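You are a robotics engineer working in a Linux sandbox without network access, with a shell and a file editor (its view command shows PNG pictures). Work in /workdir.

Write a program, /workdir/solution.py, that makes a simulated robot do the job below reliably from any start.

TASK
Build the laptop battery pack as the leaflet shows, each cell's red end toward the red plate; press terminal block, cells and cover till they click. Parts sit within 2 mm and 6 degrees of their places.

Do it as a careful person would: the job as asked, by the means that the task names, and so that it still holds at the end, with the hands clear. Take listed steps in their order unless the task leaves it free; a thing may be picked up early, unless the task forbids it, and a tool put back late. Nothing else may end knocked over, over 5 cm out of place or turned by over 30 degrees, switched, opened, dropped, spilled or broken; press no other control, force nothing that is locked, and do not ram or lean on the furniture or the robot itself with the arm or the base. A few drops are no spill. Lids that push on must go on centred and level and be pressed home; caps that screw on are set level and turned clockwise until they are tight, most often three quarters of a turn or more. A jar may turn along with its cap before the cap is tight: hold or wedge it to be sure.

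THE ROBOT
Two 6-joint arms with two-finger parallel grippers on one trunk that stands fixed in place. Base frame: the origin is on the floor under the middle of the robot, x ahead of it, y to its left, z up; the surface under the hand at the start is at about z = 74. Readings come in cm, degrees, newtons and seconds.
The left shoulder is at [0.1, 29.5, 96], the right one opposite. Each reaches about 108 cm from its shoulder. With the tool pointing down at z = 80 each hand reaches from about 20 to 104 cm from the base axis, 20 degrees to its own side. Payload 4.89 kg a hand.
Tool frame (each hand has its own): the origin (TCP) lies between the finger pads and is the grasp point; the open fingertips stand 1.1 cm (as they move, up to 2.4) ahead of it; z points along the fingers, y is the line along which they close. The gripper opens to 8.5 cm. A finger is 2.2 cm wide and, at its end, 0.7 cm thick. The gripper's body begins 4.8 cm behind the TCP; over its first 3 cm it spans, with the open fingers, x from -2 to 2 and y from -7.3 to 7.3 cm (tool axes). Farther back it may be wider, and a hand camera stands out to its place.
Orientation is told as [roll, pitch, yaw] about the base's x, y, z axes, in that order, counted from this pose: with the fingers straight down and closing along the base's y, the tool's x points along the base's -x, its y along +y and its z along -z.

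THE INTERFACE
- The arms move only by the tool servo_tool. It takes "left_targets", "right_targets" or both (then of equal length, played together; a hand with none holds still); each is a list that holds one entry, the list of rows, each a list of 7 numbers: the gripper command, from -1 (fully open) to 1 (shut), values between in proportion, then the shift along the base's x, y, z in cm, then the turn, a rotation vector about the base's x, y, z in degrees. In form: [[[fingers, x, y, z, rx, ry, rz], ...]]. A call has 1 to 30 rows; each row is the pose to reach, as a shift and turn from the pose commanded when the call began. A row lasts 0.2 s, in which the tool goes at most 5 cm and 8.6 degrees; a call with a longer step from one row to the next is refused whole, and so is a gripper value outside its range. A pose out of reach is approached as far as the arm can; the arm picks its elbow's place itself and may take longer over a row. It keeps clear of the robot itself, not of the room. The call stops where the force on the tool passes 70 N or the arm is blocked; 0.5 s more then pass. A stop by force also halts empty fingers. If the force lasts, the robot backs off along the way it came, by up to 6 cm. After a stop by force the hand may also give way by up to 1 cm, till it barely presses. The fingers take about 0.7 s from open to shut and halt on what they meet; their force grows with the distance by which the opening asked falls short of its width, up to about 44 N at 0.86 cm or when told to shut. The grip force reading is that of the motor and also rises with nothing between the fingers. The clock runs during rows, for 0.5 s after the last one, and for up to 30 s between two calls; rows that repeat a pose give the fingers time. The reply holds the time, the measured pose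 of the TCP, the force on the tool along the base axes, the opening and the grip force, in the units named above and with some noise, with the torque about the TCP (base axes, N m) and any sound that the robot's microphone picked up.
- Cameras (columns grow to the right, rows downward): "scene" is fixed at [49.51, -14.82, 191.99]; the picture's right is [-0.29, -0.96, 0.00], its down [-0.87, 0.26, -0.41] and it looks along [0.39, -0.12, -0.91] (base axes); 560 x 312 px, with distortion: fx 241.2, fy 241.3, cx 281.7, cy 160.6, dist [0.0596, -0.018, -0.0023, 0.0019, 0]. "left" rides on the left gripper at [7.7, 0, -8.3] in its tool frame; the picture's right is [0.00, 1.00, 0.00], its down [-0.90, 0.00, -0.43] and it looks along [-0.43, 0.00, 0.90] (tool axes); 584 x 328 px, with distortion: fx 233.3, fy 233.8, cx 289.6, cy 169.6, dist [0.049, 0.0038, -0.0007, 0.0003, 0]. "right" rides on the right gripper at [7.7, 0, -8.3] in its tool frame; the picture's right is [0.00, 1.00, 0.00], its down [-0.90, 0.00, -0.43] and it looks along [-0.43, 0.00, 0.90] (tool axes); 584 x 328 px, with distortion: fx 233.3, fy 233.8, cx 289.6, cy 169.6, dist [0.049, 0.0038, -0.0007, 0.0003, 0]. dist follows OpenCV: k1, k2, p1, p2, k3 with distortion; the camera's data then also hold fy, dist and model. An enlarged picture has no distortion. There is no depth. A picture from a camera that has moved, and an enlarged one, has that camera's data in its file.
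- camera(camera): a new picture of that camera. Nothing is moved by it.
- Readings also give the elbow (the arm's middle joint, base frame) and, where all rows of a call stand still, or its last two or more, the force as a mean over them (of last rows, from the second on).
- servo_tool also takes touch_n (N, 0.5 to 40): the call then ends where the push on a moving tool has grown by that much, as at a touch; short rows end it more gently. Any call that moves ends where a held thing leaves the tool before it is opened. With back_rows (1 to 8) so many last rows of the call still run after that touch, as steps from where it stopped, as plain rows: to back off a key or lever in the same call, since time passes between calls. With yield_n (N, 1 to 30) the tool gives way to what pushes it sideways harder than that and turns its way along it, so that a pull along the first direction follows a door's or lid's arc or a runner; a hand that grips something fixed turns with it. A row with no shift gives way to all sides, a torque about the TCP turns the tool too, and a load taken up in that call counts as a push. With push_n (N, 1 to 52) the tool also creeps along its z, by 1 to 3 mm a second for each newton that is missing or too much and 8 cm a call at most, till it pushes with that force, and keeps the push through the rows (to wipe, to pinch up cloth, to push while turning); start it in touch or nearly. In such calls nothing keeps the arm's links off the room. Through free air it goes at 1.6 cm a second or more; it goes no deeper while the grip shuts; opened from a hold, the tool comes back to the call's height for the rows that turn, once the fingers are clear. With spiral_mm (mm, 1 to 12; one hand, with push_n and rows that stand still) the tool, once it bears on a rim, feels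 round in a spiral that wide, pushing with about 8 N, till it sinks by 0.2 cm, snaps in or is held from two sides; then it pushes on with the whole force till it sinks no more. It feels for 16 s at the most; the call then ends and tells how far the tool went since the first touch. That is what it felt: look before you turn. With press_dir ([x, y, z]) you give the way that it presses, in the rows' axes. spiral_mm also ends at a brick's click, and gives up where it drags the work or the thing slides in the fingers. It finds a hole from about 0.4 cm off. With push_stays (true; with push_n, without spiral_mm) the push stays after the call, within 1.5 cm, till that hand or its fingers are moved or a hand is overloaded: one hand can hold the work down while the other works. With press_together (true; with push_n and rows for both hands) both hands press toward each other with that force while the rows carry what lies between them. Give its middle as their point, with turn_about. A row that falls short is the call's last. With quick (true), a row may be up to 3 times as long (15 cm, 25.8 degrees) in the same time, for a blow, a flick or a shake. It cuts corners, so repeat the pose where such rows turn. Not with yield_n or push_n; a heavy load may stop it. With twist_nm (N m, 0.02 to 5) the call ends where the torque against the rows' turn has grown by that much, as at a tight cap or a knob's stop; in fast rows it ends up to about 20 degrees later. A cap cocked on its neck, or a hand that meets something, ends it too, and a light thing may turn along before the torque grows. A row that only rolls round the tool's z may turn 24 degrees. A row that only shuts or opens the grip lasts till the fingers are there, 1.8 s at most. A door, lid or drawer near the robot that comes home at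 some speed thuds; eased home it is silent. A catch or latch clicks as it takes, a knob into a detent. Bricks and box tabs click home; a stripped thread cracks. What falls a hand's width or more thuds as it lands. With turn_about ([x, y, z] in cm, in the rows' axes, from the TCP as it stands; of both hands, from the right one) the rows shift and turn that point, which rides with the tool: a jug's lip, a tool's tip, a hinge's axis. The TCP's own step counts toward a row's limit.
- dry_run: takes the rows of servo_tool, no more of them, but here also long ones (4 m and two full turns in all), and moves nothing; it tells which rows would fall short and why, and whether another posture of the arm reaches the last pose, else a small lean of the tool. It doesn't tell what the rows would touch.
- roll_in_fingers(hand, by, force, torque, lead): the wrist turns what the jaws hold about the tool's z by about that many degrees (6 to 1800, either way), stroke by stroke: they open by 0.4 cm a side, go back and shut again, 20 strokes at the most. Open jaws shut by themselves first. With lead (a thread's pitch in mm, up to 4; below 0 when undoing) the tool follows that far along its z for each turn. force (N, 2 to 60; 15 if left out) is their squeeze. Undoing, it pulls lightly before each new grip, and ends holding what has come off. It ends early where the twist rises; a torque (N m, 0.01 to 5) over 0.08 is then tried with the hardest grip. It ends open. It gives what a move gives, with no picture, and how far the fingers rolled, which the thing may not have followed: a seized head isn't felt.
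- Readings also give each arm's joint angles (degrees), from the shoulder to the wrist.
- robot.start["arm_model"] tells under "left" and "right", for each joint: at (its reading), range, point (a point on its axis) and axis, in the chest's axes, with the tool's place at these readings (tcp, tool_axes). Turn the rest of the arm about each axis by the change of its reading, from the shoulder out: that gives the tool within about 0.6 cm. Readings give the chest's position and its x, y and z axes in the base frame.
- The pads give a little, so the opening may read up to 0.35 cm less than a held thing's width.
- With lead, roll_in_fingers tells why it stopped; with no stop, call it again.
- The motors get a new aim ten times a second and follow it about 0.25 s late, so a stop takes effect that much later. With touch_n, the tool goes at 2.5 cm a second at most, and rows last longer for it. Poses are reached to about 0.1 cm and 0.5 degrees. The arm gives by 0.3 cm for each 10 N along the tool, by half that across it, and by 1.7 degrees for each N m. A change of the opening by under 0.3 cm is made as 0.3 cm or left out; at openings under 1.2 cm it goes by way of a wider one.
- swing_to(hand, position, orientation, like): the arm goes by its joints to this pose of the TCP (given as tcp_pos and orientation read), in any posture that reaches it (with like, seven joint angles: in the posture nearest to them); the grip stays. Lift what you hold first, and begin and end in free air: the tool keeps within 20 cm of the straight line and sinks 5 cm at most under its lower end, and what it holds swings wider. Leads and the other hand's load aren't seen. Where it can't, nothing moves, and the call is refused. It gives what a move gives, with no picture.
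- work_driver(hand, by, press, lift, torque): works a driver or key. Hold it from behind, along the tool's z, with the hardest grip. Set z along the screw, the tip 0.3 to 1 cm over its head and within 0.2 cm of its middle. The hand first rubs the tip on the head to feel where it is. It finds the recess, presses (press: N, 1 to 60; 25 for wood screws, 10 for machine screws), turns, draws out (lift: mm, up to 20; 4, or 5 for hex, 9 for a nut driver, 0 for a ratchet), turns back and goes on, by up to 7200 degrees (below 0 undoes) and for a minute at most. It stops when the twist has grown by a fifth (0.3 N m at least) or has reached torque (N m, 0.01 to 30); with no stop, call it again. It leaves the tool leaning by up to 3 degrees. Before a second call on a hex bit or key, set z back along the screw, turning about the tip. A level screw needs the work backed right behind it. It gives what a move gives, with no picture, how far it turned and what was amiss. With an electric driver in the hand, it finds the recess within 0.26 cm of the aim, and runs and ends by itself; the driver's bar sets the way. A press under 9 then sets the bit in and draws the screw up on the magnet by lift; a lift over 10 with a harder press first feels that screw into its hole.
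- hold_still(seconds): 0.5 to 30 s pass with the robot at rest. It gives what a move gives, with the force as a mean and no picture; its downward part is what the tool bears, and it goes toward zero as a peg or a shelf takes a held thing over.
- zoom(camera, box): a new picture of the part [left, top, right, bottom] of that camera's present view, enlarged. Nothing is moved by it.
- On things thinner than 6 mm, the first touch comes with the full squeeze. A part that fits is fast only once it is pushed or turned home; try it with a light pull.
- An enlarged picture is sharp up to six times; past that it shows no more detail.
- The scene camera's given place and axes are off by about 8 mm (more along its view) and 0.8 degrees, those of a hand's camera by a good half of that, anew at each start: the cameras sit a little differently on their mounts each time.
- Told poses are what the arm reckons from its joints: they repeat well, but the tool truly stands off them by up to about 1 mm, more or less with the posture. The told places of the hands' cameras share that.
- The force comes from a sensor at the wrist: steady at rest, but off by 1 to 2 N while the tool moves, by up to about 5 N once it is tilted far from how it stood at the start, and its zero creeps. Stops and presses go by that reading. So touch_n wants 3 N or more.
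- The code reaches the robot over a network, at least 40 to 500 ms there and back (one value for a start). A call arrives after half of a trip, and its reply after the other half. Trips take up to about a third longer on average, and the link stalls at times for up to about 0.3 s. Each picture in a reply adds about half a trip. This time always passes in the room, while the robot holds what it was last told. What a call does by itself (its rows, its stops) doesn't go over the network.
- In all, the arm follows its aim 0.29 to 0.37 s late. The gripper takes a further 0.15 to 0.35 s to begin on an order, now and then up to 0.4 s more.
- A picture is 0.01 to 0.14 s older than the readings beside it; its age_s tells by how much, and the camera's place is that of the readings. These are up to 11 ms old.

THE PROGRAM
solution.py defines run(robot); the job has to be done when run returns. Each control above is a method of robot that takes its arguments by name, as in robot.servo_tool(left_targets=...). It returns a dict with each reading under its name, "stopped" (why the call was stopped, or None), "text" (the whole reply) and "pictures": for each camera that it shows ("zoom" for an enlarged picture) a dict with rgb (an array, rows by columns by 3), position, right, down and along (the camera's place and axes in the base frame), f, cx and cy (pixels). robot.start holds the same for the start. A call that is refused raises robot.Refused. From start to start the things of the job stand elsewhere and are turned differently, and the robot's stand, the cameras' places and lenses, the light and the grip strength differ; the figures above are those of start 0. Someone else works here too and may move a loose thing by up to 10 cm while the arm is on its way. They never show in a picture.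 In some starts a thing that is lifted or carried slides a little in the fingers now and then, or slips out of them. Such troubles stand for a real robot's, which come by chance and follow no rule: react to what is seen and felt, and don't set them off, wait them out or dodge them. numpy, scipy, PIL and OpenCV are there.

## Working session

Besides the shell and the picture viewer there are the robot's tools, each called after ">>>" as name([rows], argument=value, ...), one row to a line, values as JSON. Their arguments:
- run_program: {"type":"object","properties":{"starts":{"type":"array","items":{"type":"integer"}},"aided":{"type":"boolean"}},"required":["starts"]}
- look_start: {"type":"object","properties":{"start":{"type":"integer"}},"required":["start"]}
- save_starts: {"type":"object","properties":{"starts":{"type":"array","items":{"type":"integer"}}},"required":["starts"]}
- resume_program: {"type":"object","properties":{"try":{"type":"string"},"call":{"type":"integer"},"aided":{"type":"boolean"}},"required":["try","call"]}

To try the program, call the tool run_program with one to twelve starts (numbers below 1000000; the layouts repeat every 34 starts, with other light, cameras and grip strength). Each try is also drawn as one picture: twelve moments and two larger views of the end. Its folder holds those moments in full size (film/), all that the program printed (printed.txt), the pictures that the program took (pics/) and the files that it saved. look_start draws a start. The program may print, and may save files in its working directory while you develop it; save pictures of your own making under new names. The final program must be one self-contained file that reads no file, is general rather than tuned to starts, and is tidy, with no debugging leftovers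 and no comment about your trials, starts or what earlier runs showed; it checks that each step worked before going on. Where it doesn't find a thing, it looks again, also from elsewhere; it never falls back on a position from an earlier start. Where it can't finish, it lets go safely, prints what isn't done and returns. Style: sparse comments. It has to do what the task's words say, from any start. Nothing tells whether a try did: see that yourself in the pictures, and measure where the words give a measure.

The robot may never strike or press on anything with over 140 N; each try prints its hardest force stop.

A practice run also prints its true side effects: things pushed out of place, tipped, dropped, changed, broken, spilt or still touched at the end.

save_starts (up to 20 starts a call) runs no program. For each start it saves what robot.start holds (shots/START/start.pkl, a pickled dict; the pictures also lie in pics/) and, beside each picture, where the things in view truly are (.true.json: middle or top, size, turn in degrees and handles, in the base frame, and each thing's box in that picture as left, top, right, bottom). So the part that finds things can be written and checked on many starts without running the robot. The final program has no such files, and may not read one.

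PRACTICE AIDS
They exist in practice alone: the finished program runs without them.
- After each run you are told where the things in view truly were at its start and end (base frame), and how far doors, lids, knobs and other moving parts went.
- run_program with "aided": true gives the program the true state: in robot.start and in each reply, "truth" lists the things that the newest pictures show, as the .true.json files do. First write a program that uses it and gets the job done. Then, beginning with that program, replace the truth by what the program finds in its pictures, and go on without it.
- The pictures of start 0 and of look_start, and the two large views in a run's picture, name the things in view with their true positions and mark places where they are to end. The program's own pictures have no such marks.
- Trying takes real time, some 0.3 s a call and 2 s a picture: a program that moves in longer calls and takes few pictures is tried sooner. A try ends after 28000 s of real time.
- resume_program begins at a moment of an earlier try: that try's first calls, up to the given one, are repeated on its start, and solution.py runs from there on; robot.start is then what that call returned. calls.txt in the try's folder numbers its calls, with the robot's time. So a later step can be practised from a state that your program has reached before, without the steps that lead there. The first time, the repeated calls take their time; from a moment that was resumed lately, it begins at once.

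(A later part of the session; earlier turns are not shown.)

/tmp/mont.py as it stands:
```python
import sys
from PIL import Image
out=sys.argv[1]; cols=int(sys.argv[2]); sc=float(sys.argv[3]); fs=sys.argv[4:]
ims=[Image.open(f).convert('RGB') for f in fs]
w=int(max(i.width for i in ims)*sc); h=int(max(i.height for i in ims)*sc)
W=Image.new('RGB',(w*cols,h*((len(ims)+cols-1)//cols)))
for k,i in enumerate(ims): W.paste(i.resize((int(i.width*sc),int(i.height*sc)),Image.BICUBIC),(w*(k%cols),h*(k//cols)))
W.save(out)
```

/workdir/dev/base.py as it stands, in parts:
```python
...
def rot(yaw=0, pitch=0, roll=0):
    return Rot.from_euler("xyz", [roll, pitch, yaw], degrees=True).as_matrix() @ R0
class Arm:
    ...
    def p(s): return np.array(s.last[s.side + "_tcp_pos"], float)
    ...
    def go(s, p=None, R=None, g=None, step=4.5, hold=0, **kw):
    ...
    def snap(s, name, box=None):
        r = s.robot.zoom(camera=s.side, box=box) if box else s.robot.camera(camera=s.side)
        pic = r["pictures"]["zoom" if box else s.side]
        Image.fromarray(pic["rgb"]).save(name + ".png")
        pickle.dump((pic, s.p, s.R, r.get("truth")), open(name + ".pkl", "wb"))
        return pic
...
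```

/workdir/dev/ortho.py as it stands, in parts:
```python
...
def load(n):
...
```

View /tmp/o.png

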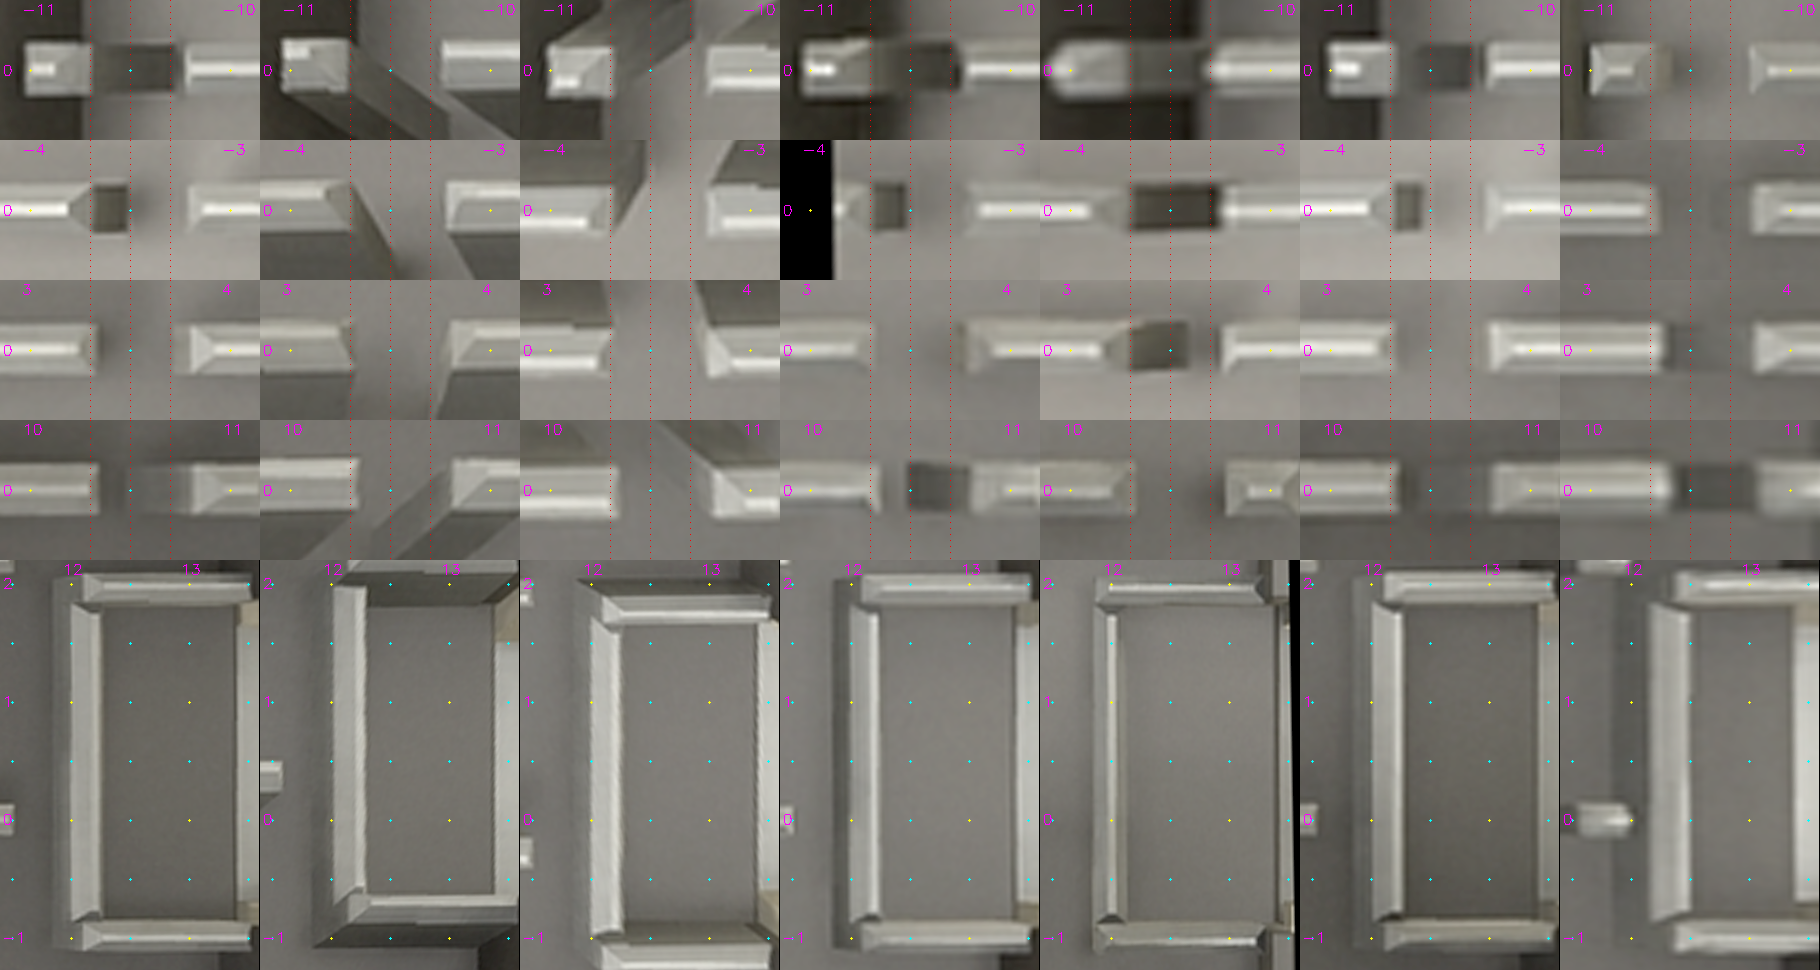

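```bash
cd /workdir; cat dev/base.py > solution.py; cat >> solution.py <<'EOF'
def run(robot):
    l = Arm(robot, "left")
    l.go([40, 38, 112], rot(0, 0))
    a = Arm(robot, "right"); a.last = l.last
    a.go([a.p[0], a.p[1], 112])
    a.go([54, -30, 114], rot(0, 0), hold=2)
    a.snap("s0", [0, 0, 584, 328])
    a.snap("s1", [130, 20, 454, 202])
    a.go([54, -30, 114], rot(0, 25), hold=2)
    a.snap("s2", [0, 0, 584, 328])
    a.snap("s3", [130, 20, 454, 202])
    r = robot.camera(camera="scene")
    if abs(robot.start["right_tcp_pos"][0] - 45.3) < 0.1:
        for tgt, yaw in (([67, -33, 85], 0), ([67, -40, 82], 90), ([57, -20, 82], -10)):
            for k in range(4):
                r = a.go(tgt, rot(yaw), hold=1)
                print(a.p - tgt, r["right_orientation"])
            r = robot.hold_still(seconds=1); a.last = r
            print("still", a.p - tgt, r["right_orientation"])
            for k in range(3):
                r = a.go(a.p + [0, 0, -1], step=0.25, hold=1)
                print("down", a.p - tgt, r["right_orientation"])
EOF
```

```text
(no output)
```

>>> run_program(starts=[0,1,2,3,4,7,12,13,16,17,19,5], aided=true)

```text
start 0: the program ran to its end; ended at 10 s after 9 calls; force stops 0; side effects: none; picture: runs/005_start0/film.png
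truly, at the start (base frame, cm): blue minus plate middle [73.9, -8.3, 75.4], turned -87.0 degrees; yellow link plate middle [74.2, -14.7, 75.4], turned -87.0 degrees; yellow link plate middle [73.8, -5.1, 75.4], turned -87.0 degrees; red plus plate middle [74.1, -11.5, 75.4], turned -87.0 degrees; protection board middle [73.7, -1.9, 75.3], turned 3.0 degrees; white terminal block middle [76.5, 3.9, 74.7], turned -22.0 degrees; lithium cell middle [62.2, -39.7, 74.9], turned 87.0 degrees; lithium cell middle [70.8, -22.1, 74.9], turned 50.0 degrees; lithium cell middle [71.0, -36.4, 75.4], turned 6.0 degrees; lithium cell middle [92.5, -44.0, 74.9], turned -167.0 degrees; lithium cell middle [73.6, -58.1, 74.9], turned -32.0 degrees; lithium cell middle [76.7, -42.4, 75.3], turned -173.0 degrees; battery pack cover middle [92.0, -15.5, 74.6], turned -91.0 degrees; laptop drive middle [32.0, -60.0, 90.3], turned -83.0 degrees; wireless card middle [48.0, -73.0, 90.1], turned -83.0 degrees; cell cradle middle [71.2, -38.0, 74.5], turned -84.0 degrees
truly, at the end (base frame, cm): blue minus plate middle [73.9, -8.3, 75.4], turned -87.0 degrees; yellow link plate middle [74.2, -14.7, 75.4], turned -87.0 degrees; yellow link plate middle [73.8, -5.1, 75.4], turned -87.0 degrees; red plus plate middle [74.1, -11.5, 75.4], turned -87.0 degrees; protection board middle [73.7, -1.9, 75.3], turned 3.0 degrees; white terminal block middle [76.5, 3.9, 74.7], turned -22.0 degrees; lithium cell middle [62.2, -39.7, 74.9], turned 87.0 degrees; lithium cell middle [70.8, -22.1, 74.9], turned 50.0 degrees; lithium cell middle [71.0, -36.4, 75.4], turned 6.0 degrees; lithium cell middle [92.5, -44.0, 74.9], turned -167.0 degrees; lithium cell middle [73.6, -58.1, 74.9], turned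 -32.0 degrees; lithium cell middle [76.7, -42.4, 75.3], turned -173.0 degrees; battery pack cover middle [92.0, -15.5, 74.6], turned -91.0 degrees; cell cradle middle [71.2, -38.0, 74.5], turned -84.0 degrees; laptop drive middle [32.0, -60.0, 90.3], turned -83.0 degrees

start 1: the program ran to its end; ended at 9 s after 9 calls; force stops 0; side effects: none; picture: runs/005_start1/film.png
truly, at the start (base frame, cm): blue minus plate middle [57.9, -9.7, 75.4], turned -94.0 degrees; yellow link plate middle [57.4, -16.1, 75.4], turned -94.0 degrees; yellow link plate middle [58.1, -6.5, 75.4], turned -94.0 degrees; red plus plate middle [57.6, -12.9, 75.4], turned -94.0 degrees; protection board middle [58.3, -3.3, 75.3], turned -4.0 degrees; white terminal block middle [72.5, -1.7, 74.7], turned 58.0 degrees; lithium cell middle [60.4, -34.5, 75.4], turned -78.0 degrees; lithium cell middle [62.4, -57.7, 74.9], turned 155.0 degrees; lithium cell middle [70.3, -53.3, 74.9], turned -73.0 degrees; lithium cell middle [52.7, -30.6, 74.9], turned 101.0 degrees; lithium cell middle [50.1, -45.4, 74.9], turned -34.0 degrees; lithium cell middle [82.0, -43.8, 74.9], turned -89.0 degrees; battery pack cover middle [83.2, -19.6, 74.6], turned -97.0 degrees; wireless card middle [38.0, -73.0, 90.1], turned -83.0 degrees; wireless card middle [33.0, -73.0, 90.1], turned -90.0 degrees; slotted parts stand middle [57.9, -9.7, 74.5], turned -94.0 degrees
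truly, at the end (base frame, cm): blue minus plate middle [57.9, -9.7, 75.4], turned -94.0 degrees; yellow link plate middle [57.4, -16.1, 75.4], turned -94.0 degrees; yellow link plate middle [58.1, -6.5, 75.4], turned -94.0 degrees; red plus plate middle [57.6, -12.9, 75.4], turned -94.0 degrees; protection board middle [58.3, -3.3, 75.3], turned -4.0 degrees; white terminal block middle [72.5, -1.7, 74.7], turned 58.0 degrees; lithium cell middle [60.4, -34.5, 75.4], turned -78.0 degrees; lithium cell middle [62.4, -57.7, 74.9], turned 155.0 degrees; lithium cell middle [70.3, -53.3, 74.9], turned -73.0 degrees; lithium cell middle [52.7, -30.6, 74.9], turned 101.0 degrees; lithium cell middle [50.1, -45.4, 74.9], turned -34.0 degrees; lithium cell middle [82.0, -43.8, 74.9], turned -89.0 degrees; battery pack cover middle [83.2, -19.6, 74.6], turned -97.0 degrees; cell cradle middle [60.0, -36.0, 74.5], turned -90.0 degrees; battery pack shell middle [72.5, -23.0, 75.2], turned -90.0 degrees; slotted parts stand middle [57.9, -9.7, 74.5], turned -94.0 degrees

start 2: the program ran to its end; ended at 9 s after 9 calls; force stops 0; side effects: none; picture: runs/005_start2/film.png
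truly, at the start (base frame, cm): blue minus plate middle [67.3, -13.4, 75.4], turned -74.0 degrees; yellow link plate middle [69.1, -19.5, 75.4], turned -74.0 degrees; yellow link plate middle [66.4, -10.3, 75.4], turned -74.0 degrees; red plus plate middle [68.2, -16.4, 75.4], turned -74.0 degrees; protection board middle [65.5, -7.2, 75.3], turned 16.0 degrees; white terminal block middle [62.3, 0.2, 74.7], turned -137.0 degrees; lithium cell middle [58.7, -23.0, 74.9], turned -97.0 degrees; lithium cell middle [81.4, -41.8, 74.9], turned -85.0 degrees; lithium cell middle [77.9, -44.3, 74.9], turned 61.0 degrees; lithium cell middle [68.7, -53.8, 74.9], turned 170.0 degrees; lithium cell middle [65.0, -46.0, 75.5], turned -25.0 degrees; lithium cell middle [59.0, -34.6, 74.9], turned -95.0 degrees; battery pack cover middle [91.4, -37.4, 74.6], turned 90.0 degrees; wireless card middle [43.0, -73.0, 90.1], turned -83.0 degrees; wireless card middle [38.0, -73.0, 90.1], turned -90.0 degrees; laptop drive middle [27.0, -60.0, 90.3], turned -83.0 degrees
truly, at the end (base frame, cm): blue minus plate middle [67.3, -13.4, 75.4], turned -74.0 degrees; yellow link plate middle [69.1, -19.5, 75.4], turned -74.0 degrees; yellow link plate middle [66.4, -10.3, 75.4], turned -74.0 degrees; red plus plate middle [68.2, -16.4, 75.4], turned -74.0 degrees; protection board middle [65.5, -7.2, 75.3], turned 16.0 degrees; white terminal block middle [62.3, 0.2, 74.7], turned -137.0 degrees; lithium cell middle [58.7, -23.0, 74.9], turned -97.0 degrees; lithium cell middle [81.4, -41.8, 74.9], turned -85.0 degrees; lithium cell middle [77.9, -44.3, 74.9], turned 61.0 degrees; lithium cell middle [68.7, -53.8, 74.9], turned 170.0 degrees; lithium cell middle [65.0, -46.0, 75.5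], turned -25.0 degrees; lithium cell middle [59.0, -34.6, 74.9], turned -95.0 degrees; battery pack cover middle [91.4, -37.4, 74.6], turned 90.0 degrees; cell cradle middle [66.9, -37.2, 74.5], turned -93.0 degrees

start 3: the program ran to its end; ended at 12 s after 9 calls; force stops 0; side effects: none; picture: runs/005_start3/film.png
truly, at the start (base frame, cm): blue minus plate middle [73.8, -13.9, 75.4], turned -99.0 degrees; yellow link plate middle [72.8, -20.3, 75.4], turned -99.0 degrees; yellow link plate middle [74.3, -10.8, 75.4], turned -99.0 degrees; red plus plate middle [73.3, -17.1, 75.4], turned -99.0 degrees; protection board middle [74.8, -7.6, 75.3], turned -9.0 degrees; white terminal block middle [63.0, -32.4, 74.7], turned -69.0 degrees; lithium cell middle [86.0, -55.4, 74.9], turned -129.0 degrees; lithium cell middle [87.5, -46.2, 74.9], turned 94.0 degrees; lithium cell middle [81.7, -47.4, 74.9], turned -81.0 degrees; lithium cell middle [62.6, -47.4, 74.9], turned 92.0 degrees; lithium cell middle [74.2, -35.7, 75.4], turned -164.0 degrees; lithium cell middle [65.5, -26.6, 74.9], turned -27.0 degrees; battery pack cover middle [94.5, -41.3, 74.6], turned 90.0 degrees; laptop drive middle [32.0, -65.0, 90.3], turned -83.0 degrees; wireless card middle [43.0, -78.0, 90.1], turned -90.0 degrees; wireless card middle [48.0, -78.0, 90.1], turned -83.0 degrees
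truly, at the end (base frame, cm): blue minus plate middle [73.8, -13.9, 75.4], turned -99.0 degrees; yellow link plate middle [72.8, -20.3, 75.4], turned -99.0 degrees; yellow link plate middle [74.3, -10.8, 75.4], turned -99.0 degrees; red plus plate middle [73.3, -17.1, 75.4], turned -99.0 degrees; protection board middle [74.8, -7.6, 75.3], turned -9.0 degrees; white terminal block middle [63.0, -32.4, 74.7], turned -69.0 degrees; lithium cell middle [86.0, -55.4, 74.9], turned -129.0 degrees; lithium cell middle [87.5, -46.2, 74.9], turned 94.0 degrees; lithium cell middle [81.7, -47.4, 74.9], turned -81.0 degrees; lithium cell middle [62.6, -47.4, 74.9], turned 92.0 degrees; lithium cell middle [74.2, -35.7, 75.4], turned -164.0 degrees; lithium cell middle [65.5, -26.6, 74.9], turned -27.0 degrees; battery pack cover middle [94.5, -41.3, 74.6], turned 90.0 degrees; cell cradle middle [70.0, -41.0, 74.5], turned -90.0 degrees

start 4: the program ran to its end; ended at 8 s after 9 calls; force stops 0; side effects: none; picture: runs/005_start4/film.png
truly, at the start (base frame, cm): blue minus plate middle [74.6, -6.0, 75.4], turned -89.0 degrees; yellow link plate middle [74.7, -12.4, 75.4], turned -89.0 degrees; yellow link plate middle [74.5, -2.8, 75.4], turned -89.0 degrees; red plus plate middle [74.6, -9.2, 75.4], turned -89.0 degrees; protection board middle [74.5, 0.4, 75.3], turned 1.0 degrees; white terminal block middle [80.7, -44.6, 74.7], turned -148.0 degrees; lithium cell middle [69.7, -37.6, 75.4], turned -83.0 degrees; lithium cell middle [64.3, -29.0, 75.2], turned 46.0 degrees; lithium cell middle [66.0, -8.4, 74.9], turned 117.0 degrees; lithium cell middle [76.4, -53.8, 74.9], turned -28.0 degrees; lithium cell middle [67.0, -54.2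, 74.9], turned -168.0 degrees; lithium cell middle [88.7, -47.1, 74.9], turned -77.0 degrees; battery pack cover middle [93.1, -12.5, 74.6], turned -98.0 degrees; slotted parts stand middle [74.6, -6.0, 74.5], turned -89.0 degrees; cell cradle middle [70.0, -36.0, 74.5], turned -90.0 degrees; wireless card middle [48.0, -73.0, 90.1], turned -83.0 degrees
truly, at the end (base frame, cm): blue minus plate middle [74.6, -6.0, 75.4], turned -89.0 degrees; yellow link plate middle [74.7, -12.4, 75.4], turned -89.0 degrees; yellow link plate middle [74.5, -2.8, 75.4], turned -89.0 degrees; red plus plate middle [74.6, -9.2, 75.4], turned -89.0 degrees; protection board middle [74.5, 0.4, 75.3], turned 1.0 degrees; white terminal block middle [80.7, -44.6, 74.7], turned -148.0 degrees; lithium cell middle [69.7, -37.6, 75.4], turned -83.0 degrees; lithium cell middle [64.3, -29.0, 75.2], turned 46.0 degrees; lithium cell middle [66.0, -8.4, 74.9], turned 117.0 degrees; lithium cell middle [76.4, -53.8, 74.9], turned -28.0 degrees; lithium cell middle [67.0, -54.2, 74.9], turned -168.0 degrees; lithium cell middle [88.7, -47.1, 74.9], turned -77.0 degrees; battery pack cover middle [93.1, -12.5, 74.6], turned -98.0 degrees; cell cradle middle [70.0, -36.0, 74.5], turned -90.0 degrees; laptop drive middle [32.0, -60.0, 90.3], turned -83.0 degrees

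start 7: the program ran to its end; ended at 9 s after 9 calls; force stops 0; side effects: none; picture: runs/005_start7/film.png
truly, at the start (base frame, cm): blue minus plate middle [69.9, -11.2, 75.4], turned -92.0 degrees; yellow link plate middle [69.6, -17.6, 75.4], turned -92.0 degrees; yellow link plate middle [70.0, -8.0, 75.4], turned -92.0 degrees; red plus plate middle [69.8, -14.4, 75.4], turned -92.0 degrees; protection board middle [70.1, -4.8, 75.3], turned -2.0 degrees; white terminal block middle [56.2, -34.5, 74.7], turned 117.0 degrees; lithium cell middle [63.1, -45.7, 75.4], turned 81.0 degrees; lithium cell middle [68.9, -38.8, 75.3], turned -4.0 degrees; lithium cell middle [59.6, -14.0, 74.9], turned 146.0 degrees; lithium cell middle [61.6, -22.3, 74.9], turned -175.0 degrees; lithium cell middle [84.4, -46.4, 74.9], turned 106.0 degrees; lithium cell middle [75.5, -47.3, 74.9], turned -145.0 degrees; battery pack cover middle [87.1, -18.5, 74.6], turned 92.0 degrees; wireless card middle [43.0, -73.0, 90.1], turned -83.0 degrees; laptop drive middle [27.0, -60.0, 90.3], turned -83.0 degrees; cell cradle middle [64.5, -36.6, 74.5], turned -95.0 degrees
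truly, at the end (base frame, cm): blue minus plate middle [69.9, -11.2, 75.4], turned -92.0 degrees; yellow link plate middle [69.6, -17.6, 75.4], turned -92.0 degrees; yellow link plate middle [70.0, -8.0, 75.4], turned -92.0 degrees; red plus plate middle [69.8, -14.4, 75.4], turned -92.0 degrees; protection board middle [70.1, -4.8, 75.3], turned -2.0 degrees; white terminal block middle [56.2, -34.5, 74.7], turned 117.0 degrees; lithium cell middle [63.1, -45.7, 75.4], turned 81.0 degrees; lithium cell middle [68.9, -38.8, 75.3], turned -4.0 degrees; lithium cell middle [59.6, -14.0, 74.9], turned 146.0 degrees; lithium cell middle [61.6, -22.3, 74.9], turned -175.0 degrees; lithium cell middle [84.4, -46.4, 74.9], turned 106.0 degrees; lithium cell middle [75.5, -47.3, 74.9], turned -145.0 degrees; battery pack cover middle [87.1, -18.5, 74.6], turned 92.0 degrees; cell cradle middle [64.5, -36.6, 74.5], turned -95.0 degrees

start 12: the program ran to its end; ended at 12 s after 9 calls; force stops 0; side effects: none; picture: runs/005_start12/film.png
truly, at the start (base frame, cm): blue minus plate middle [42.2, -6.9, 75.4], turned -96.0 degrees; yellow link plate middle [41.6, -13.3, 75.4], turned -96.0 degrees; yellow link plate middle [42.6, -3.8, 75.4], turned -96.0 degrees; red plus plate middle [41.9, -10.1, 75.4], turned -96.0 degrees; protection board middle [42.9, -0.6, 75.3], turned -6.0 degrees; white terminal block middle [53.8, -1.2, 74.7], turned 83.0 degrees; lithium cell middle [39.0, -19.6, 74.9], turned -27.0 degrees; lithium cell middle [63.0, -14.5, 74.9], turned 54.0 degrees; lithium cell middle [32.1, -33.2, 74.9], turned -77.0 degrees; lithium cell middle [52.9, -45.3, 74.9], turned -127.0 degrees; lithium cell middle [33.3,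 -10.9, 74.9], turned 56.0 degrees; lithium cell middle [50.6, -45.1, 74.9], turned 55.0 degrees; battery pack cover middle [64.3, -38.1, 74.6], turned -78.0 degrees; cell cradle middle [40.0, -36.0, 74.5], turned -90.0 degrees; slotted parts stand middle [42.2, -6.9, 74.5], turned -96.0 degrees; battery pack shell middle [52.5, -23.0, 75.2], turned -90.0 degrees
truly, at the end (base frame, cm): blue minus plate middle [42.2, -6.9, 75.4], turned -96.0 degrees; yellow link plate middle [41.6, -13.3, 75.4], turned -96.0 degrees; yellow link plate middle [42.6, -3.8, 75.4], turned -96.0 degrees; red plus plate middle [41.9, -10.1, 75.4], turned -96.0 degrees; protection board middle [42.9, -0.6, 75.3], turned -6.0 degrees; white terminal block middle [53.8, -1.2, 74.7], turned 83.0 degrees; lithium cell middle [39.0, -19.6, 74.9], turned -27.0 degrees; lithium cell middle [63.0, -14.5, 74.9], turned 54.0 degrees; lithium cell middle [32.1, -33.2, 74.9], turned -77.0 degrees; lithium cell middle [52.9, -45.3, 74.9], turned -127.0 degrees; lithium cell middle [33.3, -10.9, 74.9], turned 56.0 degrees; lithium cell middle [50.6, -45.1, 74.9], turned 55.0 degrees; battery pack cover middle [64.3, -38.1, 74.6], turned -78.0 degrees; battery pack shell middle [52.5, -23.0, 75.2], turned -90.0 degrees; cell cradle middle [40.0, -36.0, 74.5], turned -90.0 degrees; battery leaflet middle [83.0, -21.3, 87.3], turned -87.0 degrees

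start 13: the program ran to its end; ended at 9 s after 9 calls; force stops 0; side effects: none; picture: runs/005_start13/film.png
truly, at the start (base frame, cm): blue minus plate middle [72.0, -8.6, 75.4], turned -83.0 degrees; yellow link plate middle [72.8, -14.9, 75.4], turned -83.0 degrees; yellow link plate middle [71.6, -5.4, 75.4], turned -83.0 degrees; red plus plate middle [72.4, -11.7, 75.4], turned -83.0 degrees; protection board middle [71.2, -2.2, 75.3], turned 7.0 degrees; white terminal block middle [92.8, -37.8, 74.7], turned 106.0 degrees; lithium cell middle [62.7, -24.2, 74.9], turned -91.0 degrees; lithium cell middle [62.6, -36.1, 74.9], turned -98.0 degrees; lithium cell middle [67.2, -21.9, 74.9], turned 97.0 degrees; lithium cell middle [87.9, -44.8, 74.9], turned -115.0 degrees; lithium cell middle [69.9, -34.8, 75.4], turned -110.0 degrees; lithium cell middle [74.9, -56.4, 74.9], turned 155.0 degrees; battery pack cover middle [94.0, -20.1, 74.6], turned -76.0 degrees; laptop drive middle [32.0, -60.0, 90.3], turned -83.0 degrees; cell cradle middle [70.1, -36.3, 74.5], turned -93.0 degrees; slotted parts stand middle [72.0, -8.6, 74.5], turned -83.0 degrees
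truly, at the end (base frame, cm): blue minus plate middle [72.0, -8.6, 75.4], turned -83.0 degrees; yellow link plate middle [72.8, -14.9, 75.4], turned -83.0 degrees; yellow link plate middle [71.6, -5.4, 75.4], turned -83.0 degrees; red plus plate middle [72.4, -11.7, 75.4], turned -83.0 degrees; protection board middle [71.2, -2.2, 75.3], turned 7.0 degrees; white terminal block middle [92.8, -37.8, 74.7], turned 106.0 degrees; lithium cell middle [62.7, -24.2, 74.9], turned -91.0 degrees; lithium cell middle [62.6, -36.1, 74.9], turned -98.0 degrees; lithium cell middle [67.2, -21.9, 74.9], turned 97.0 degrees; lithium cell middle [87.9, -44.8, 74.9], turned -115.0 degrees; lithium cell middle [69.9, -34.8, 75.4], turned -110.0 degrees; lithium cell middle [74.9, -56.4, 74.9], turned 155.0 degrees; battery pack cover middle [94.0, -20.1, 74.6], turned -76.0 degrees; cell cradle middle [70.1, -36.3, 74.5], turned -93.0 degrees; laptop drive middle [32.0, -60.0, 90.3], turned -83.0 degrees

start 16: the program ran to its end; ended at 10 s after 9 calls; force stops 0; side effects: none; picture: runs/005_start16/film.png
truly, at the start (base frame, cm): blue minus plate middle [72.3, -5.9, 75.4], turned -87.0 degrees; yellow link plate middle [72.7, -12.3, 75.4], turned -87.0 degrees; yellow link plate middle [72.1, -2.7, 75.4], turned -87.0 degrees; red plus plate middle [72.5, -9.1, 75.4], turned -87.0 degrees; protection board middle [72.0, 0.5, 75.3], turned 3.0 degrees; white terminal block middle [90.2, -27.2, 74.7], turned 177.0 degrees; lithium cell middle [68.6, -19.5, 74.9], turned 80.0 degrees; lithium cell middle [81.7, -45.0, 74.9], turned 89.0 degrees; lithium cell middle [94.3, -35.3, 74.9], turned 161.0 degrees; lithium cell middle [61.0, -33.5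, 74.9], turned 80.0 degrees; lithium cell middle [73.3, -19.9, 74.9], turned -99.0 degrees; lithium cell middle [78.6, -55.1, 74.9], turned -25.0 degrees; battery pack cover middle [95.0, -11.3, 74.6], turned -74.0 degrees; cell cradle middle [70.0, -36.0, 74.5], turned -90.0 degrees; battery pack shell middle [82.5, -23.0, 75.2], turned -90.0 degrees; slotted parts stand middle [72.3, -5.9, 74.5], turned -87.0 degrees
truly, at the end (base frame, cm): blue minus plate middle [72.3, -5.9, 75.4], turned -87.0 degrees; yellow link plate middle [72.7, -12.3, 75.4], turned -87.0 degrees; yellow link plate middle [72.1, -2.7, 75.4], turned -87.0 degrees; red plus plate middle [72.5, -9.1, 75.4], turned -87.0 degrees; protection board middle [72.0, 0.5, 75.3], turned 3.0 degrees; white terminal block middle [90.2, -27.2, 74.7], turned 177.0 degrees; lithium cell middle [68.6, -19.5, 74.9], turned 80.0 degrees; lithium cell middle [81.7, -45.0, 74.9], turned 89.0 degrees; lithium cell middle [94.3, -35.3, 74.9], turned 161.0 degrees; lithium cell middle [61.0, -33.5, 74.9], turned 80.0 degrees; lithium cell middle [73.3, -19.9, 74.9], turned -99.0 degrees; lithium cell middle [78.6, -55.1, 74.9], turned -25.0 degrees; battery pack cover middle [95.0, -11.3, 74.6], turned -74.0 degrees; cell cradle middle [70.0, -36.0, 74.5], turned -90.0 degrees; laptop drive middle [32.0, -60.0, 90.3], turned -83.0 degrees

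start 17: the program ran to its end; ended at 10 s after 9 calls; force stops 0; side effects: none; picture: runs/005_start17/film.png
truly, at the start (base frame, cm): blue minus plate middle [55.5, -18.5, 75.4], turned -97.0 degrees; yellow link plate middle [54.6, -24.9, 75.4], turned -97.0 degrees; yellow link plate middle [55.9, -15.3, 75.4], turned -97.0 degrees; red plus plate middle [55.0, -21.7, 75.4], turned -97.0 degrees; protection board middle [56.3, -12.2, 75.3], turned -7.0 degrees; white terminal block middle [60.8, -32.0, 74.7], turned 66.0 degrees; lithium cell middle [48.1, -36.1, 74.9], turned -117.0 degrees; lithium cell middle [54.5, -33.3, 75.2], turned -64.0 degrees; lithium cell middle [54.6, -42.1, 75.4], turned 110.0 degrees; lithium cell middle [47.6, -49.6, 74.9], turned -151.0 degrees; lithium cell middle [50.6, -61.8, 74.9], turned 21.0 degrees; lithium cell middle [66.4, -54.5, 74.9], turned -56.0 degrees; battery pack cover middle [77.0, -43.1, 74.6], turned -95.0 degrees; slotted parts stand middle [55.5, -18.5, 74.5], turned -97.0 degrees; wireless card middle [33.0, -83.0, 90.1], turned -83.0 degrees; wireless card middle [28.0, -83.0, 90.1], turned -90.0 degrees
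truly, at the end (base frame, cm): blue minus plate middle [55.5, -18.5, 75.4], turned -97.0 degrees; yellow link plate middle [54.6, -24.9, 75.4], turned -97.0 degrees; yellow link plate middle [55.9, -15.3, 75.4], turned -97.0 degrees; red plus plate middle [55.0, -21.7, 75.4], turned -97.0 degrees; protection board middle [56.3, -12.2, 75.3], turned -7.0 degrees; white terminal block middle [60.8, -32.0, 74.7], turned 66.0 degrees; lithium cell middle [48.1, -36.1, 74.9], turned -117.0 degrees; lithium cell middle [54.5, -33.3, 75.2], turned -64.0 degrees; lithium cell middle [54.6, -42.1, 75.4], turned 110.0 degrees; lithium cell middle [47.6, -49.6, 74.9], turned -151.0 degrees; lithium cell middle [50.6, -61.8, 74.9], turned 21.0 degrees; lithium cell middle [66.4, -54.5, 74.9], turned -56.0 degrees; battery pack cover middle [77.0, -43.1, 74.6], turned -95.0 degrees; slotted parts stand middle [55.5, -18.5, 74.5], turned -97.0 degrees; battery pack shell middle [67.5, -33.0, 75.2], turned -90.0 degrees; cell cradle middle [55.0, -46.0, 74.5], turned -90.0 degrees

start 19: the program ran to its end; ended at 8 s after 9 calls; force stops 0; side effects: none; picture: runs/005_start19/film.png
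truly, at the start (base frame, cm): blue minus plate middle [72.1, -7.3, 75.4], turned -102.0 degrees; yellow link plate middle [70.8, -13.6, 75.4], turned -102.0 degrees; yellow link plate middle [72.8, -4.2, 75.4], turned -102.0 degrees; red plus plate middle [71.5, -10.5, 75.4], turned -102.0 degrees; protection board middle [73.4, -1.1, 75.3], turned -12.0 degrees; white terminal block middle [64.9, -21.0, 74.7], turned -18.0 degrees; lithium cell middle [74.1, -57.6, 74.9], turned 12.0 degrees; lithium cell middle [77.0, -34.5, 74.9], turned -63.0 degrees; lithium cell middle [91.1, -42.1, 74.9], turned 163.0 degrees; lithium cell middle [62.0, -31.1, 74.9], turned -102.0 degrees; lithium cell middle [83.4, -55.0, 74.9], turned 154.0 degrees; lithium cell middle [61.3, -41.5, 74.9], turned -123.0 degrees; battery pack cover middle [94.4, -15.1, 74.6], turned -87.0 degrees; laptop drive middle [32.0, -60.0, 90.3], turned -83.0 degrees; wireless card middle [43.0, -73.0, 90.1], turned -90.0 degrees; wireless card middle [38.0, -73.0, 90.1], turned -97.0 degrees
truly, at the end (base frame, cm): blue minus plate middle [72.1, -7.3, 75.4], turned -102.0 degrees; yellow link plate middle [70.8, -13.6, 75.4], turned -102.0 degrees; yellow link plate middle [72.8, -4.2, 75.4], turned -102.0 degrees; red plus plate middle [71.5, -10.5, 75.4], turned -102.0 degrees; protection board middle [73.4, -1.1, 75.3], turned -12.0 degrees; white terminal block middle [64.9, -21.0, 74.7], turned -18.0 degrees; lithium cell middle [77.0, -34.5, 74.9], turned -63.0 degrees; lithium cell middle [91.1, -42.1, 74.9], turned 163.0 degrees; lithium cell middle [62.0, -31.1, 74.9], turned -102.0 degrees; lithium cell middle [83.4, -55.0, 74.9], turned 154.0 degrees; lithium cell middle [61.3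, -41.5, 74.9], turned -123.0 degrees; battery pack cover middle [94.4, -15.1, 74.6], turned -87.0 degrees; cell cradle middle [70.0, -36.0, 74.5], turned -90.0 degrees; laptop drive middle [32.0, -60.0, 90.3], turned -83.0 degrees

start 5: the program ran to its end; ended at 51 s after 33 calls; force stops 0; side effects: none; picture: runs/005_start5/film.png
truly, at the start (base frame, cm): blue minus plate middle [56.5, -17.6, 75.4], turned -105.0 degrees; yellow link plate middle [54.8, -23.8, 75.4], turned -105.0 degrees; yellow link plate middle [57.3, -14.5, 75.4], turned -105.0 degrees; red plus plate middle [55.6, -20.7, 75.4], turned -105.0 degrees; protection board middle [58.2, -11.4, 75.3], turned -15.0 degrees; white terminal block middle [84.9, -37.6, 74.7], turned -158.0 degrees; lithium cell middle [56.7, -31.2, 74.9], turned -116.0 degrees; lithium cell middle [47.3, -30.5, 74.9], turned -144.0 degrees; lithium cell middle [48.0, -41.9, 74.9], turned -102.0 degrees; lithium cell middle [67.2, -57.2, 74.9], turned -9.0 degrees; lithium cell middle [77.0, -48.1, 74.9], turned 61.0 degrees; lithium cell middle [61.5, -66.0, 74.9], turned -55.0 degrees; battery pack cover middle [75.0, -16.4, 74.6], turned -92.0 degrees; cell cradle middle [55.0, -46.0, 74.5], turned -90.0 degrees; slotted parts stand middle [56.5, -17.6, 74.5], turned -105.0 degrees; battery pack shell middle [67.5, -33.0, 75.2], turned -90.0 degrees
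truly, at the end (base frame, cm): blue minus plate middle [56.5, -17.6, 75.4], turned -105.0 degrees; yellow link plate middle [54.8, -23.8, 75.4], turned -105.0 degrees; yellow link plate middle [57.3, -14.5, 75.4], turned -105.0 degrees; red plus plate middle [55.6, -20.7, 75.4], turned -105.0 degrees; protection board middle [58.2, -11.4, 75.3], turned -15.0 degrees; white terminal block middle [84.9, -37.6, 74.7], turned -158.0 degrees; lithium cell middle [56.7, -31.2, 74.9], turned -116.0 degrees; lithium cell middle [47.3, -30.5, 74.9], turned -144.0 degrees; lithium cell middle [48.0, -41.9, 74.9], turned -102.0 degrees; lithium cell middle [67.2, -57.2, 74.9], turned -9.0 degrees; lithium cell middle [77.0, -48.1, 74.9], turned 61.0 degrees; lithium cell middle [61.5, -66.0, 74.9], turned -55.0 degrees; battery pack cover middle [75.0, -16.4, 74.6], turned -92.0 degrees; slotted parts stand middle [56.5, -17.6, 74.5], turned -105.0 degrees; battery pack shell middle [67.5, -33.0, 75.2], turned -90.0 degrees; cell cradle middle [55.0, -46.0, 74.5], turned -90.0 degrees
[ 0.02 -0.05 -0.03] [0.1, 0.0, 0.1]
[ 0.02 -0.04 -0.02] [0.0, 0.0, 0.1]
[-0.03  0.05  0.03] [0.0, 0.0, -0.4]
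[-0.03  0.05  0.03] [0.0, 0.0, 0.1]
still [-0.03  0.05  0.03] [0.0, 0.0, 0.1]
down [ 0.02  0.03 -1.04] [0.0, 0.0, 0.1]
down [ 0.02  0.03 -1.97] [0.0, 0.0, 0.1]
down [ 0.04  0.03 -2.97] [0.0, 0.0, 0.1]
[ 0.01  0.   -0.05] [0.0, -0.1, 90.1]
[-0.04 -0.08  0.05] [0.0, -0.1, 90.1]
[ 0.02  0.04 -0.04] [0.0, -0.1, 90.1]
[0.01 0.04 0.08] [0.1, 0.4, 89.6]
still [0.01 0.04 0.08] [0.2, 0.4, 89.6]
down [ 0.01  0.05 -0.96] [0.2, 0.4, 89.6]
down [ 0.    0.04 -1.94] [0.1, 0.4, 89.6]
down [ 0.    0.03 -2.97] [0.2, 0.4, 89.6]
[-0.06 -0.01 -0.01] [-0.2, 0.0, -9.9]
[ 0.05 -0.04 -0.02] [-0.3, 0.0, -9.9]
[-0.04  0.11 -0.01] [0.3, -0.1, -9.9]
[ 0.   -0.06  0.  ] [-0.2, 0.0, -10.3]
still [ 0.01 -0.06  0.  ] [-0.1, 0.0, -10.3]
down [ 0.04 -0.07 -0.95] [-0.1, 0.0, -10.3]
down [ 0.06 -0.04 -1.95] [-0.1, 0.0, -10.3]
down [ 0.04 -0.04 -3.  ] [-0.1, 0.0, -10.3]
```

```bash
cd /workdir/runs; python3 /tmp/mont.py /tmp/m.png 3 1 005_start{0,3,7,12,17,19}/s0.png 005_start{0,3,7,12,17,19}/s2.png; cat 005_start0/pics/001_zoom.json
```

```text
cat: 005_start0/pics/001_zoom.json: No such file or directory
```

View /tmp/m.png

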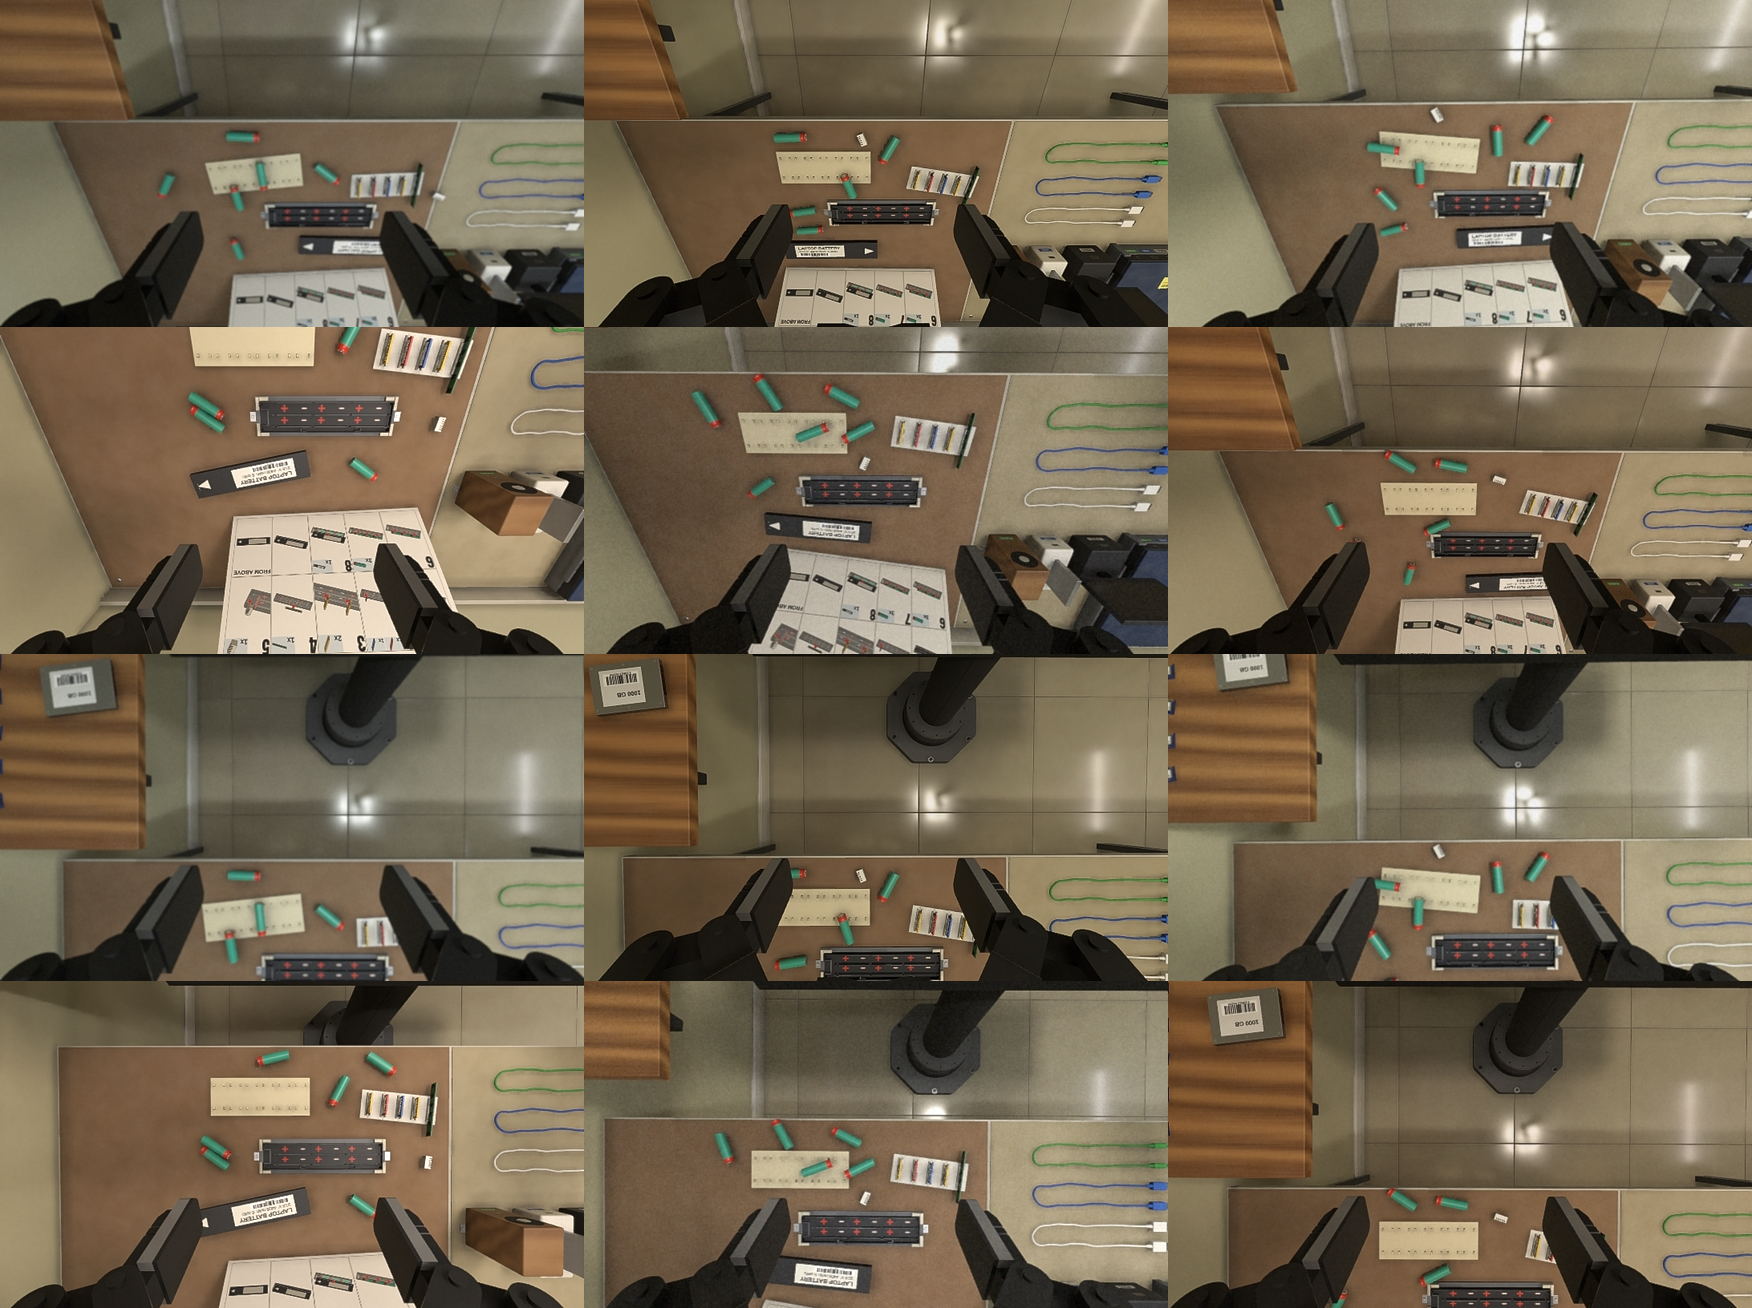

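```bash
cd /workdir; cat > dev/col.py <<'EOF'
import sys,glob,pickle,json; sys.path.insert(0,'dev')
from base import *
np.set_printoptions(precision=2,suppress=True,linewidth=170)
def pr(pic,P):
    M=np.array([pic['right'],pic['down'],pic['along']]).T;q=(np.array(P)-pic['position'])@M
    return q[:2]/q[2]*pic['f']+[pic['cx'],pic['cy']]
def pl(pic,uv,z):
    M=np.array([pic['right'],pic['down'],pic['along']]).T;d=M@[(uv[0]-pic['cx'])/pic['f'],(uv[1]-pic['cy'])/pic['f'],1]
    return pic['position']+d*(z-pic['position'][2])/d[2]
for s in (0,1,2,3,4,5,7,12,13,16,17,19):
    pic,p,R,T=pickle.load(open(f'runs/005_start{s}/s1.pkl','rb'))
    im=pic['rgb'];hsv=cv2.cvtColor(im.astype(np.float32)/255,cv2.COLOR_RGB2HSV).reshape(-1,3)
    def med(m): return np.median(hsv[m],0) if m.sum() else None
    H,S,V=hsv.T
    print(s,'mat',med((H>12)&(H<34)&(S>.25)&(S<.62)),'teal',med((H>140)&(H<185)&(S>.35)&(V>.3)),'red',med(((H<12)|(H>340))&(S>.65)&(V>.3)),'yel',med((H>38)&(H<65)&(S>.6)),'blue',med((H>200)&(H<250)&(S>.4)&(V>.3)),'bright',med(V>np.percentile(V,99)))
pic=pickle.load(open('runs/005_start0/s0.pkl','rb'))[0]
print(pic['f'],pic['cx'],pic['cy'],pic['rgb'].shape,pl(pic,(133,119),90),pl(pic,(52,122),74),pl(pic,(460,122),74),pl(pic,(233,269),74))
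EOF
python3 dev/col.py
```

```text
0 mat [30.77  0.35  0.45] teal [163.56   0.55   0.55] red [6.58 0.71 0.63] yel [46.2   0.61  0.58] blue [221.3    0.48   0.56] bright [75.    0.04  0.83]
1 mat [30.59  0.4   0.47] teal [157.5    0.53   0.54] red [7.56 0.74 0.65] yel [43.92  0.62  0.56] blue [221.25   0.43   0.53] bright [47.5   0.08  0.88]
2 mat [31.36  0.46  0.44] teal [153.43   0.54   0.52] red [8.   0.78 0.61] yel [44.35  0.75  0.13] blue [217.32   0.44   0.52] bright [45.    0.13  0.87]
3 mat [30.    0.46  0.45] teal [152.57   0.54   0.52] red [8.21 0.78 0.63] yel [42.86  0.69  0.37] blue [219.09   0.46   0.52] bright [41.05  0.15  0.91]
4 mat [31.3   0.37  0.5 ] teal [161.71   0.53   0.6 ] red [6.89 0.73 0.66] yel [46.15  0.69  0.51] blue [220.     0.51   0.64] bright [56.    0.04  1.  ]
5 mat [31.43  0.43  0.61] teal [155.73   0.52   0.69] red [7.74 0.77 0.82] yel [46.11  0.67  0.43] blue [218.57   0.49   0.61] bright None
7 mat [31.07  0.39  0.48] teal [160.26   0.54   0.58] red [7.27 0.73 0.67] yel [46.19  0.65  0.5 ] blue [219.74   0.49   0.58] bright [60.    0.01  0.95]
12 mat [27.93  0.44  0.53] teal [155.84   0.52   0.58] red [6.94 0.76 0.73] yel [41.33  0.75  0.41] blue [222.11   0.48   0.45] bright None
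13 mat [28.3   0.45  0.5 ] teal [154.52   0.5    0.57] red [7.56 0.76 0.68] yel [41.5   0.63  0.68] blue [222.     0.42   0.53] bright [38.1   0.15  0.94]
16 mat [27.93  0.44  0.51] teal [155.34   0.5    0.58] red [6.89 0.77 0.7 ] yel [41.5   0.7   0.48] blue [222.35   0.44   0.62] bright [35.81  0.14  1.  ]
17 mat [28.93  0.39  0.48] teal [160.27   0.54   0.56] red [6.77 0.75 0.67] yel [43.55  0.66  0.44] blue [220.86   0.46   0.61] bright [46.67  0.01  1.  ]
19 mat [28.75  0.47  0.44] teal [153.64   0.51   0.49] red [7.4  0.79 0.6 ] yel [41.89  0.73  0.36] blue [220.38   0.43   0.51] bright [34.55  0.16  0.86]
238.9 290.1 168.7 (327, 584, 3) [ 54.21 -51.45  90.  ] [ 58.74 -78.8   74.  ] [58.82  4.75 74.  ] [100.53 -46.1   74.  ]
```

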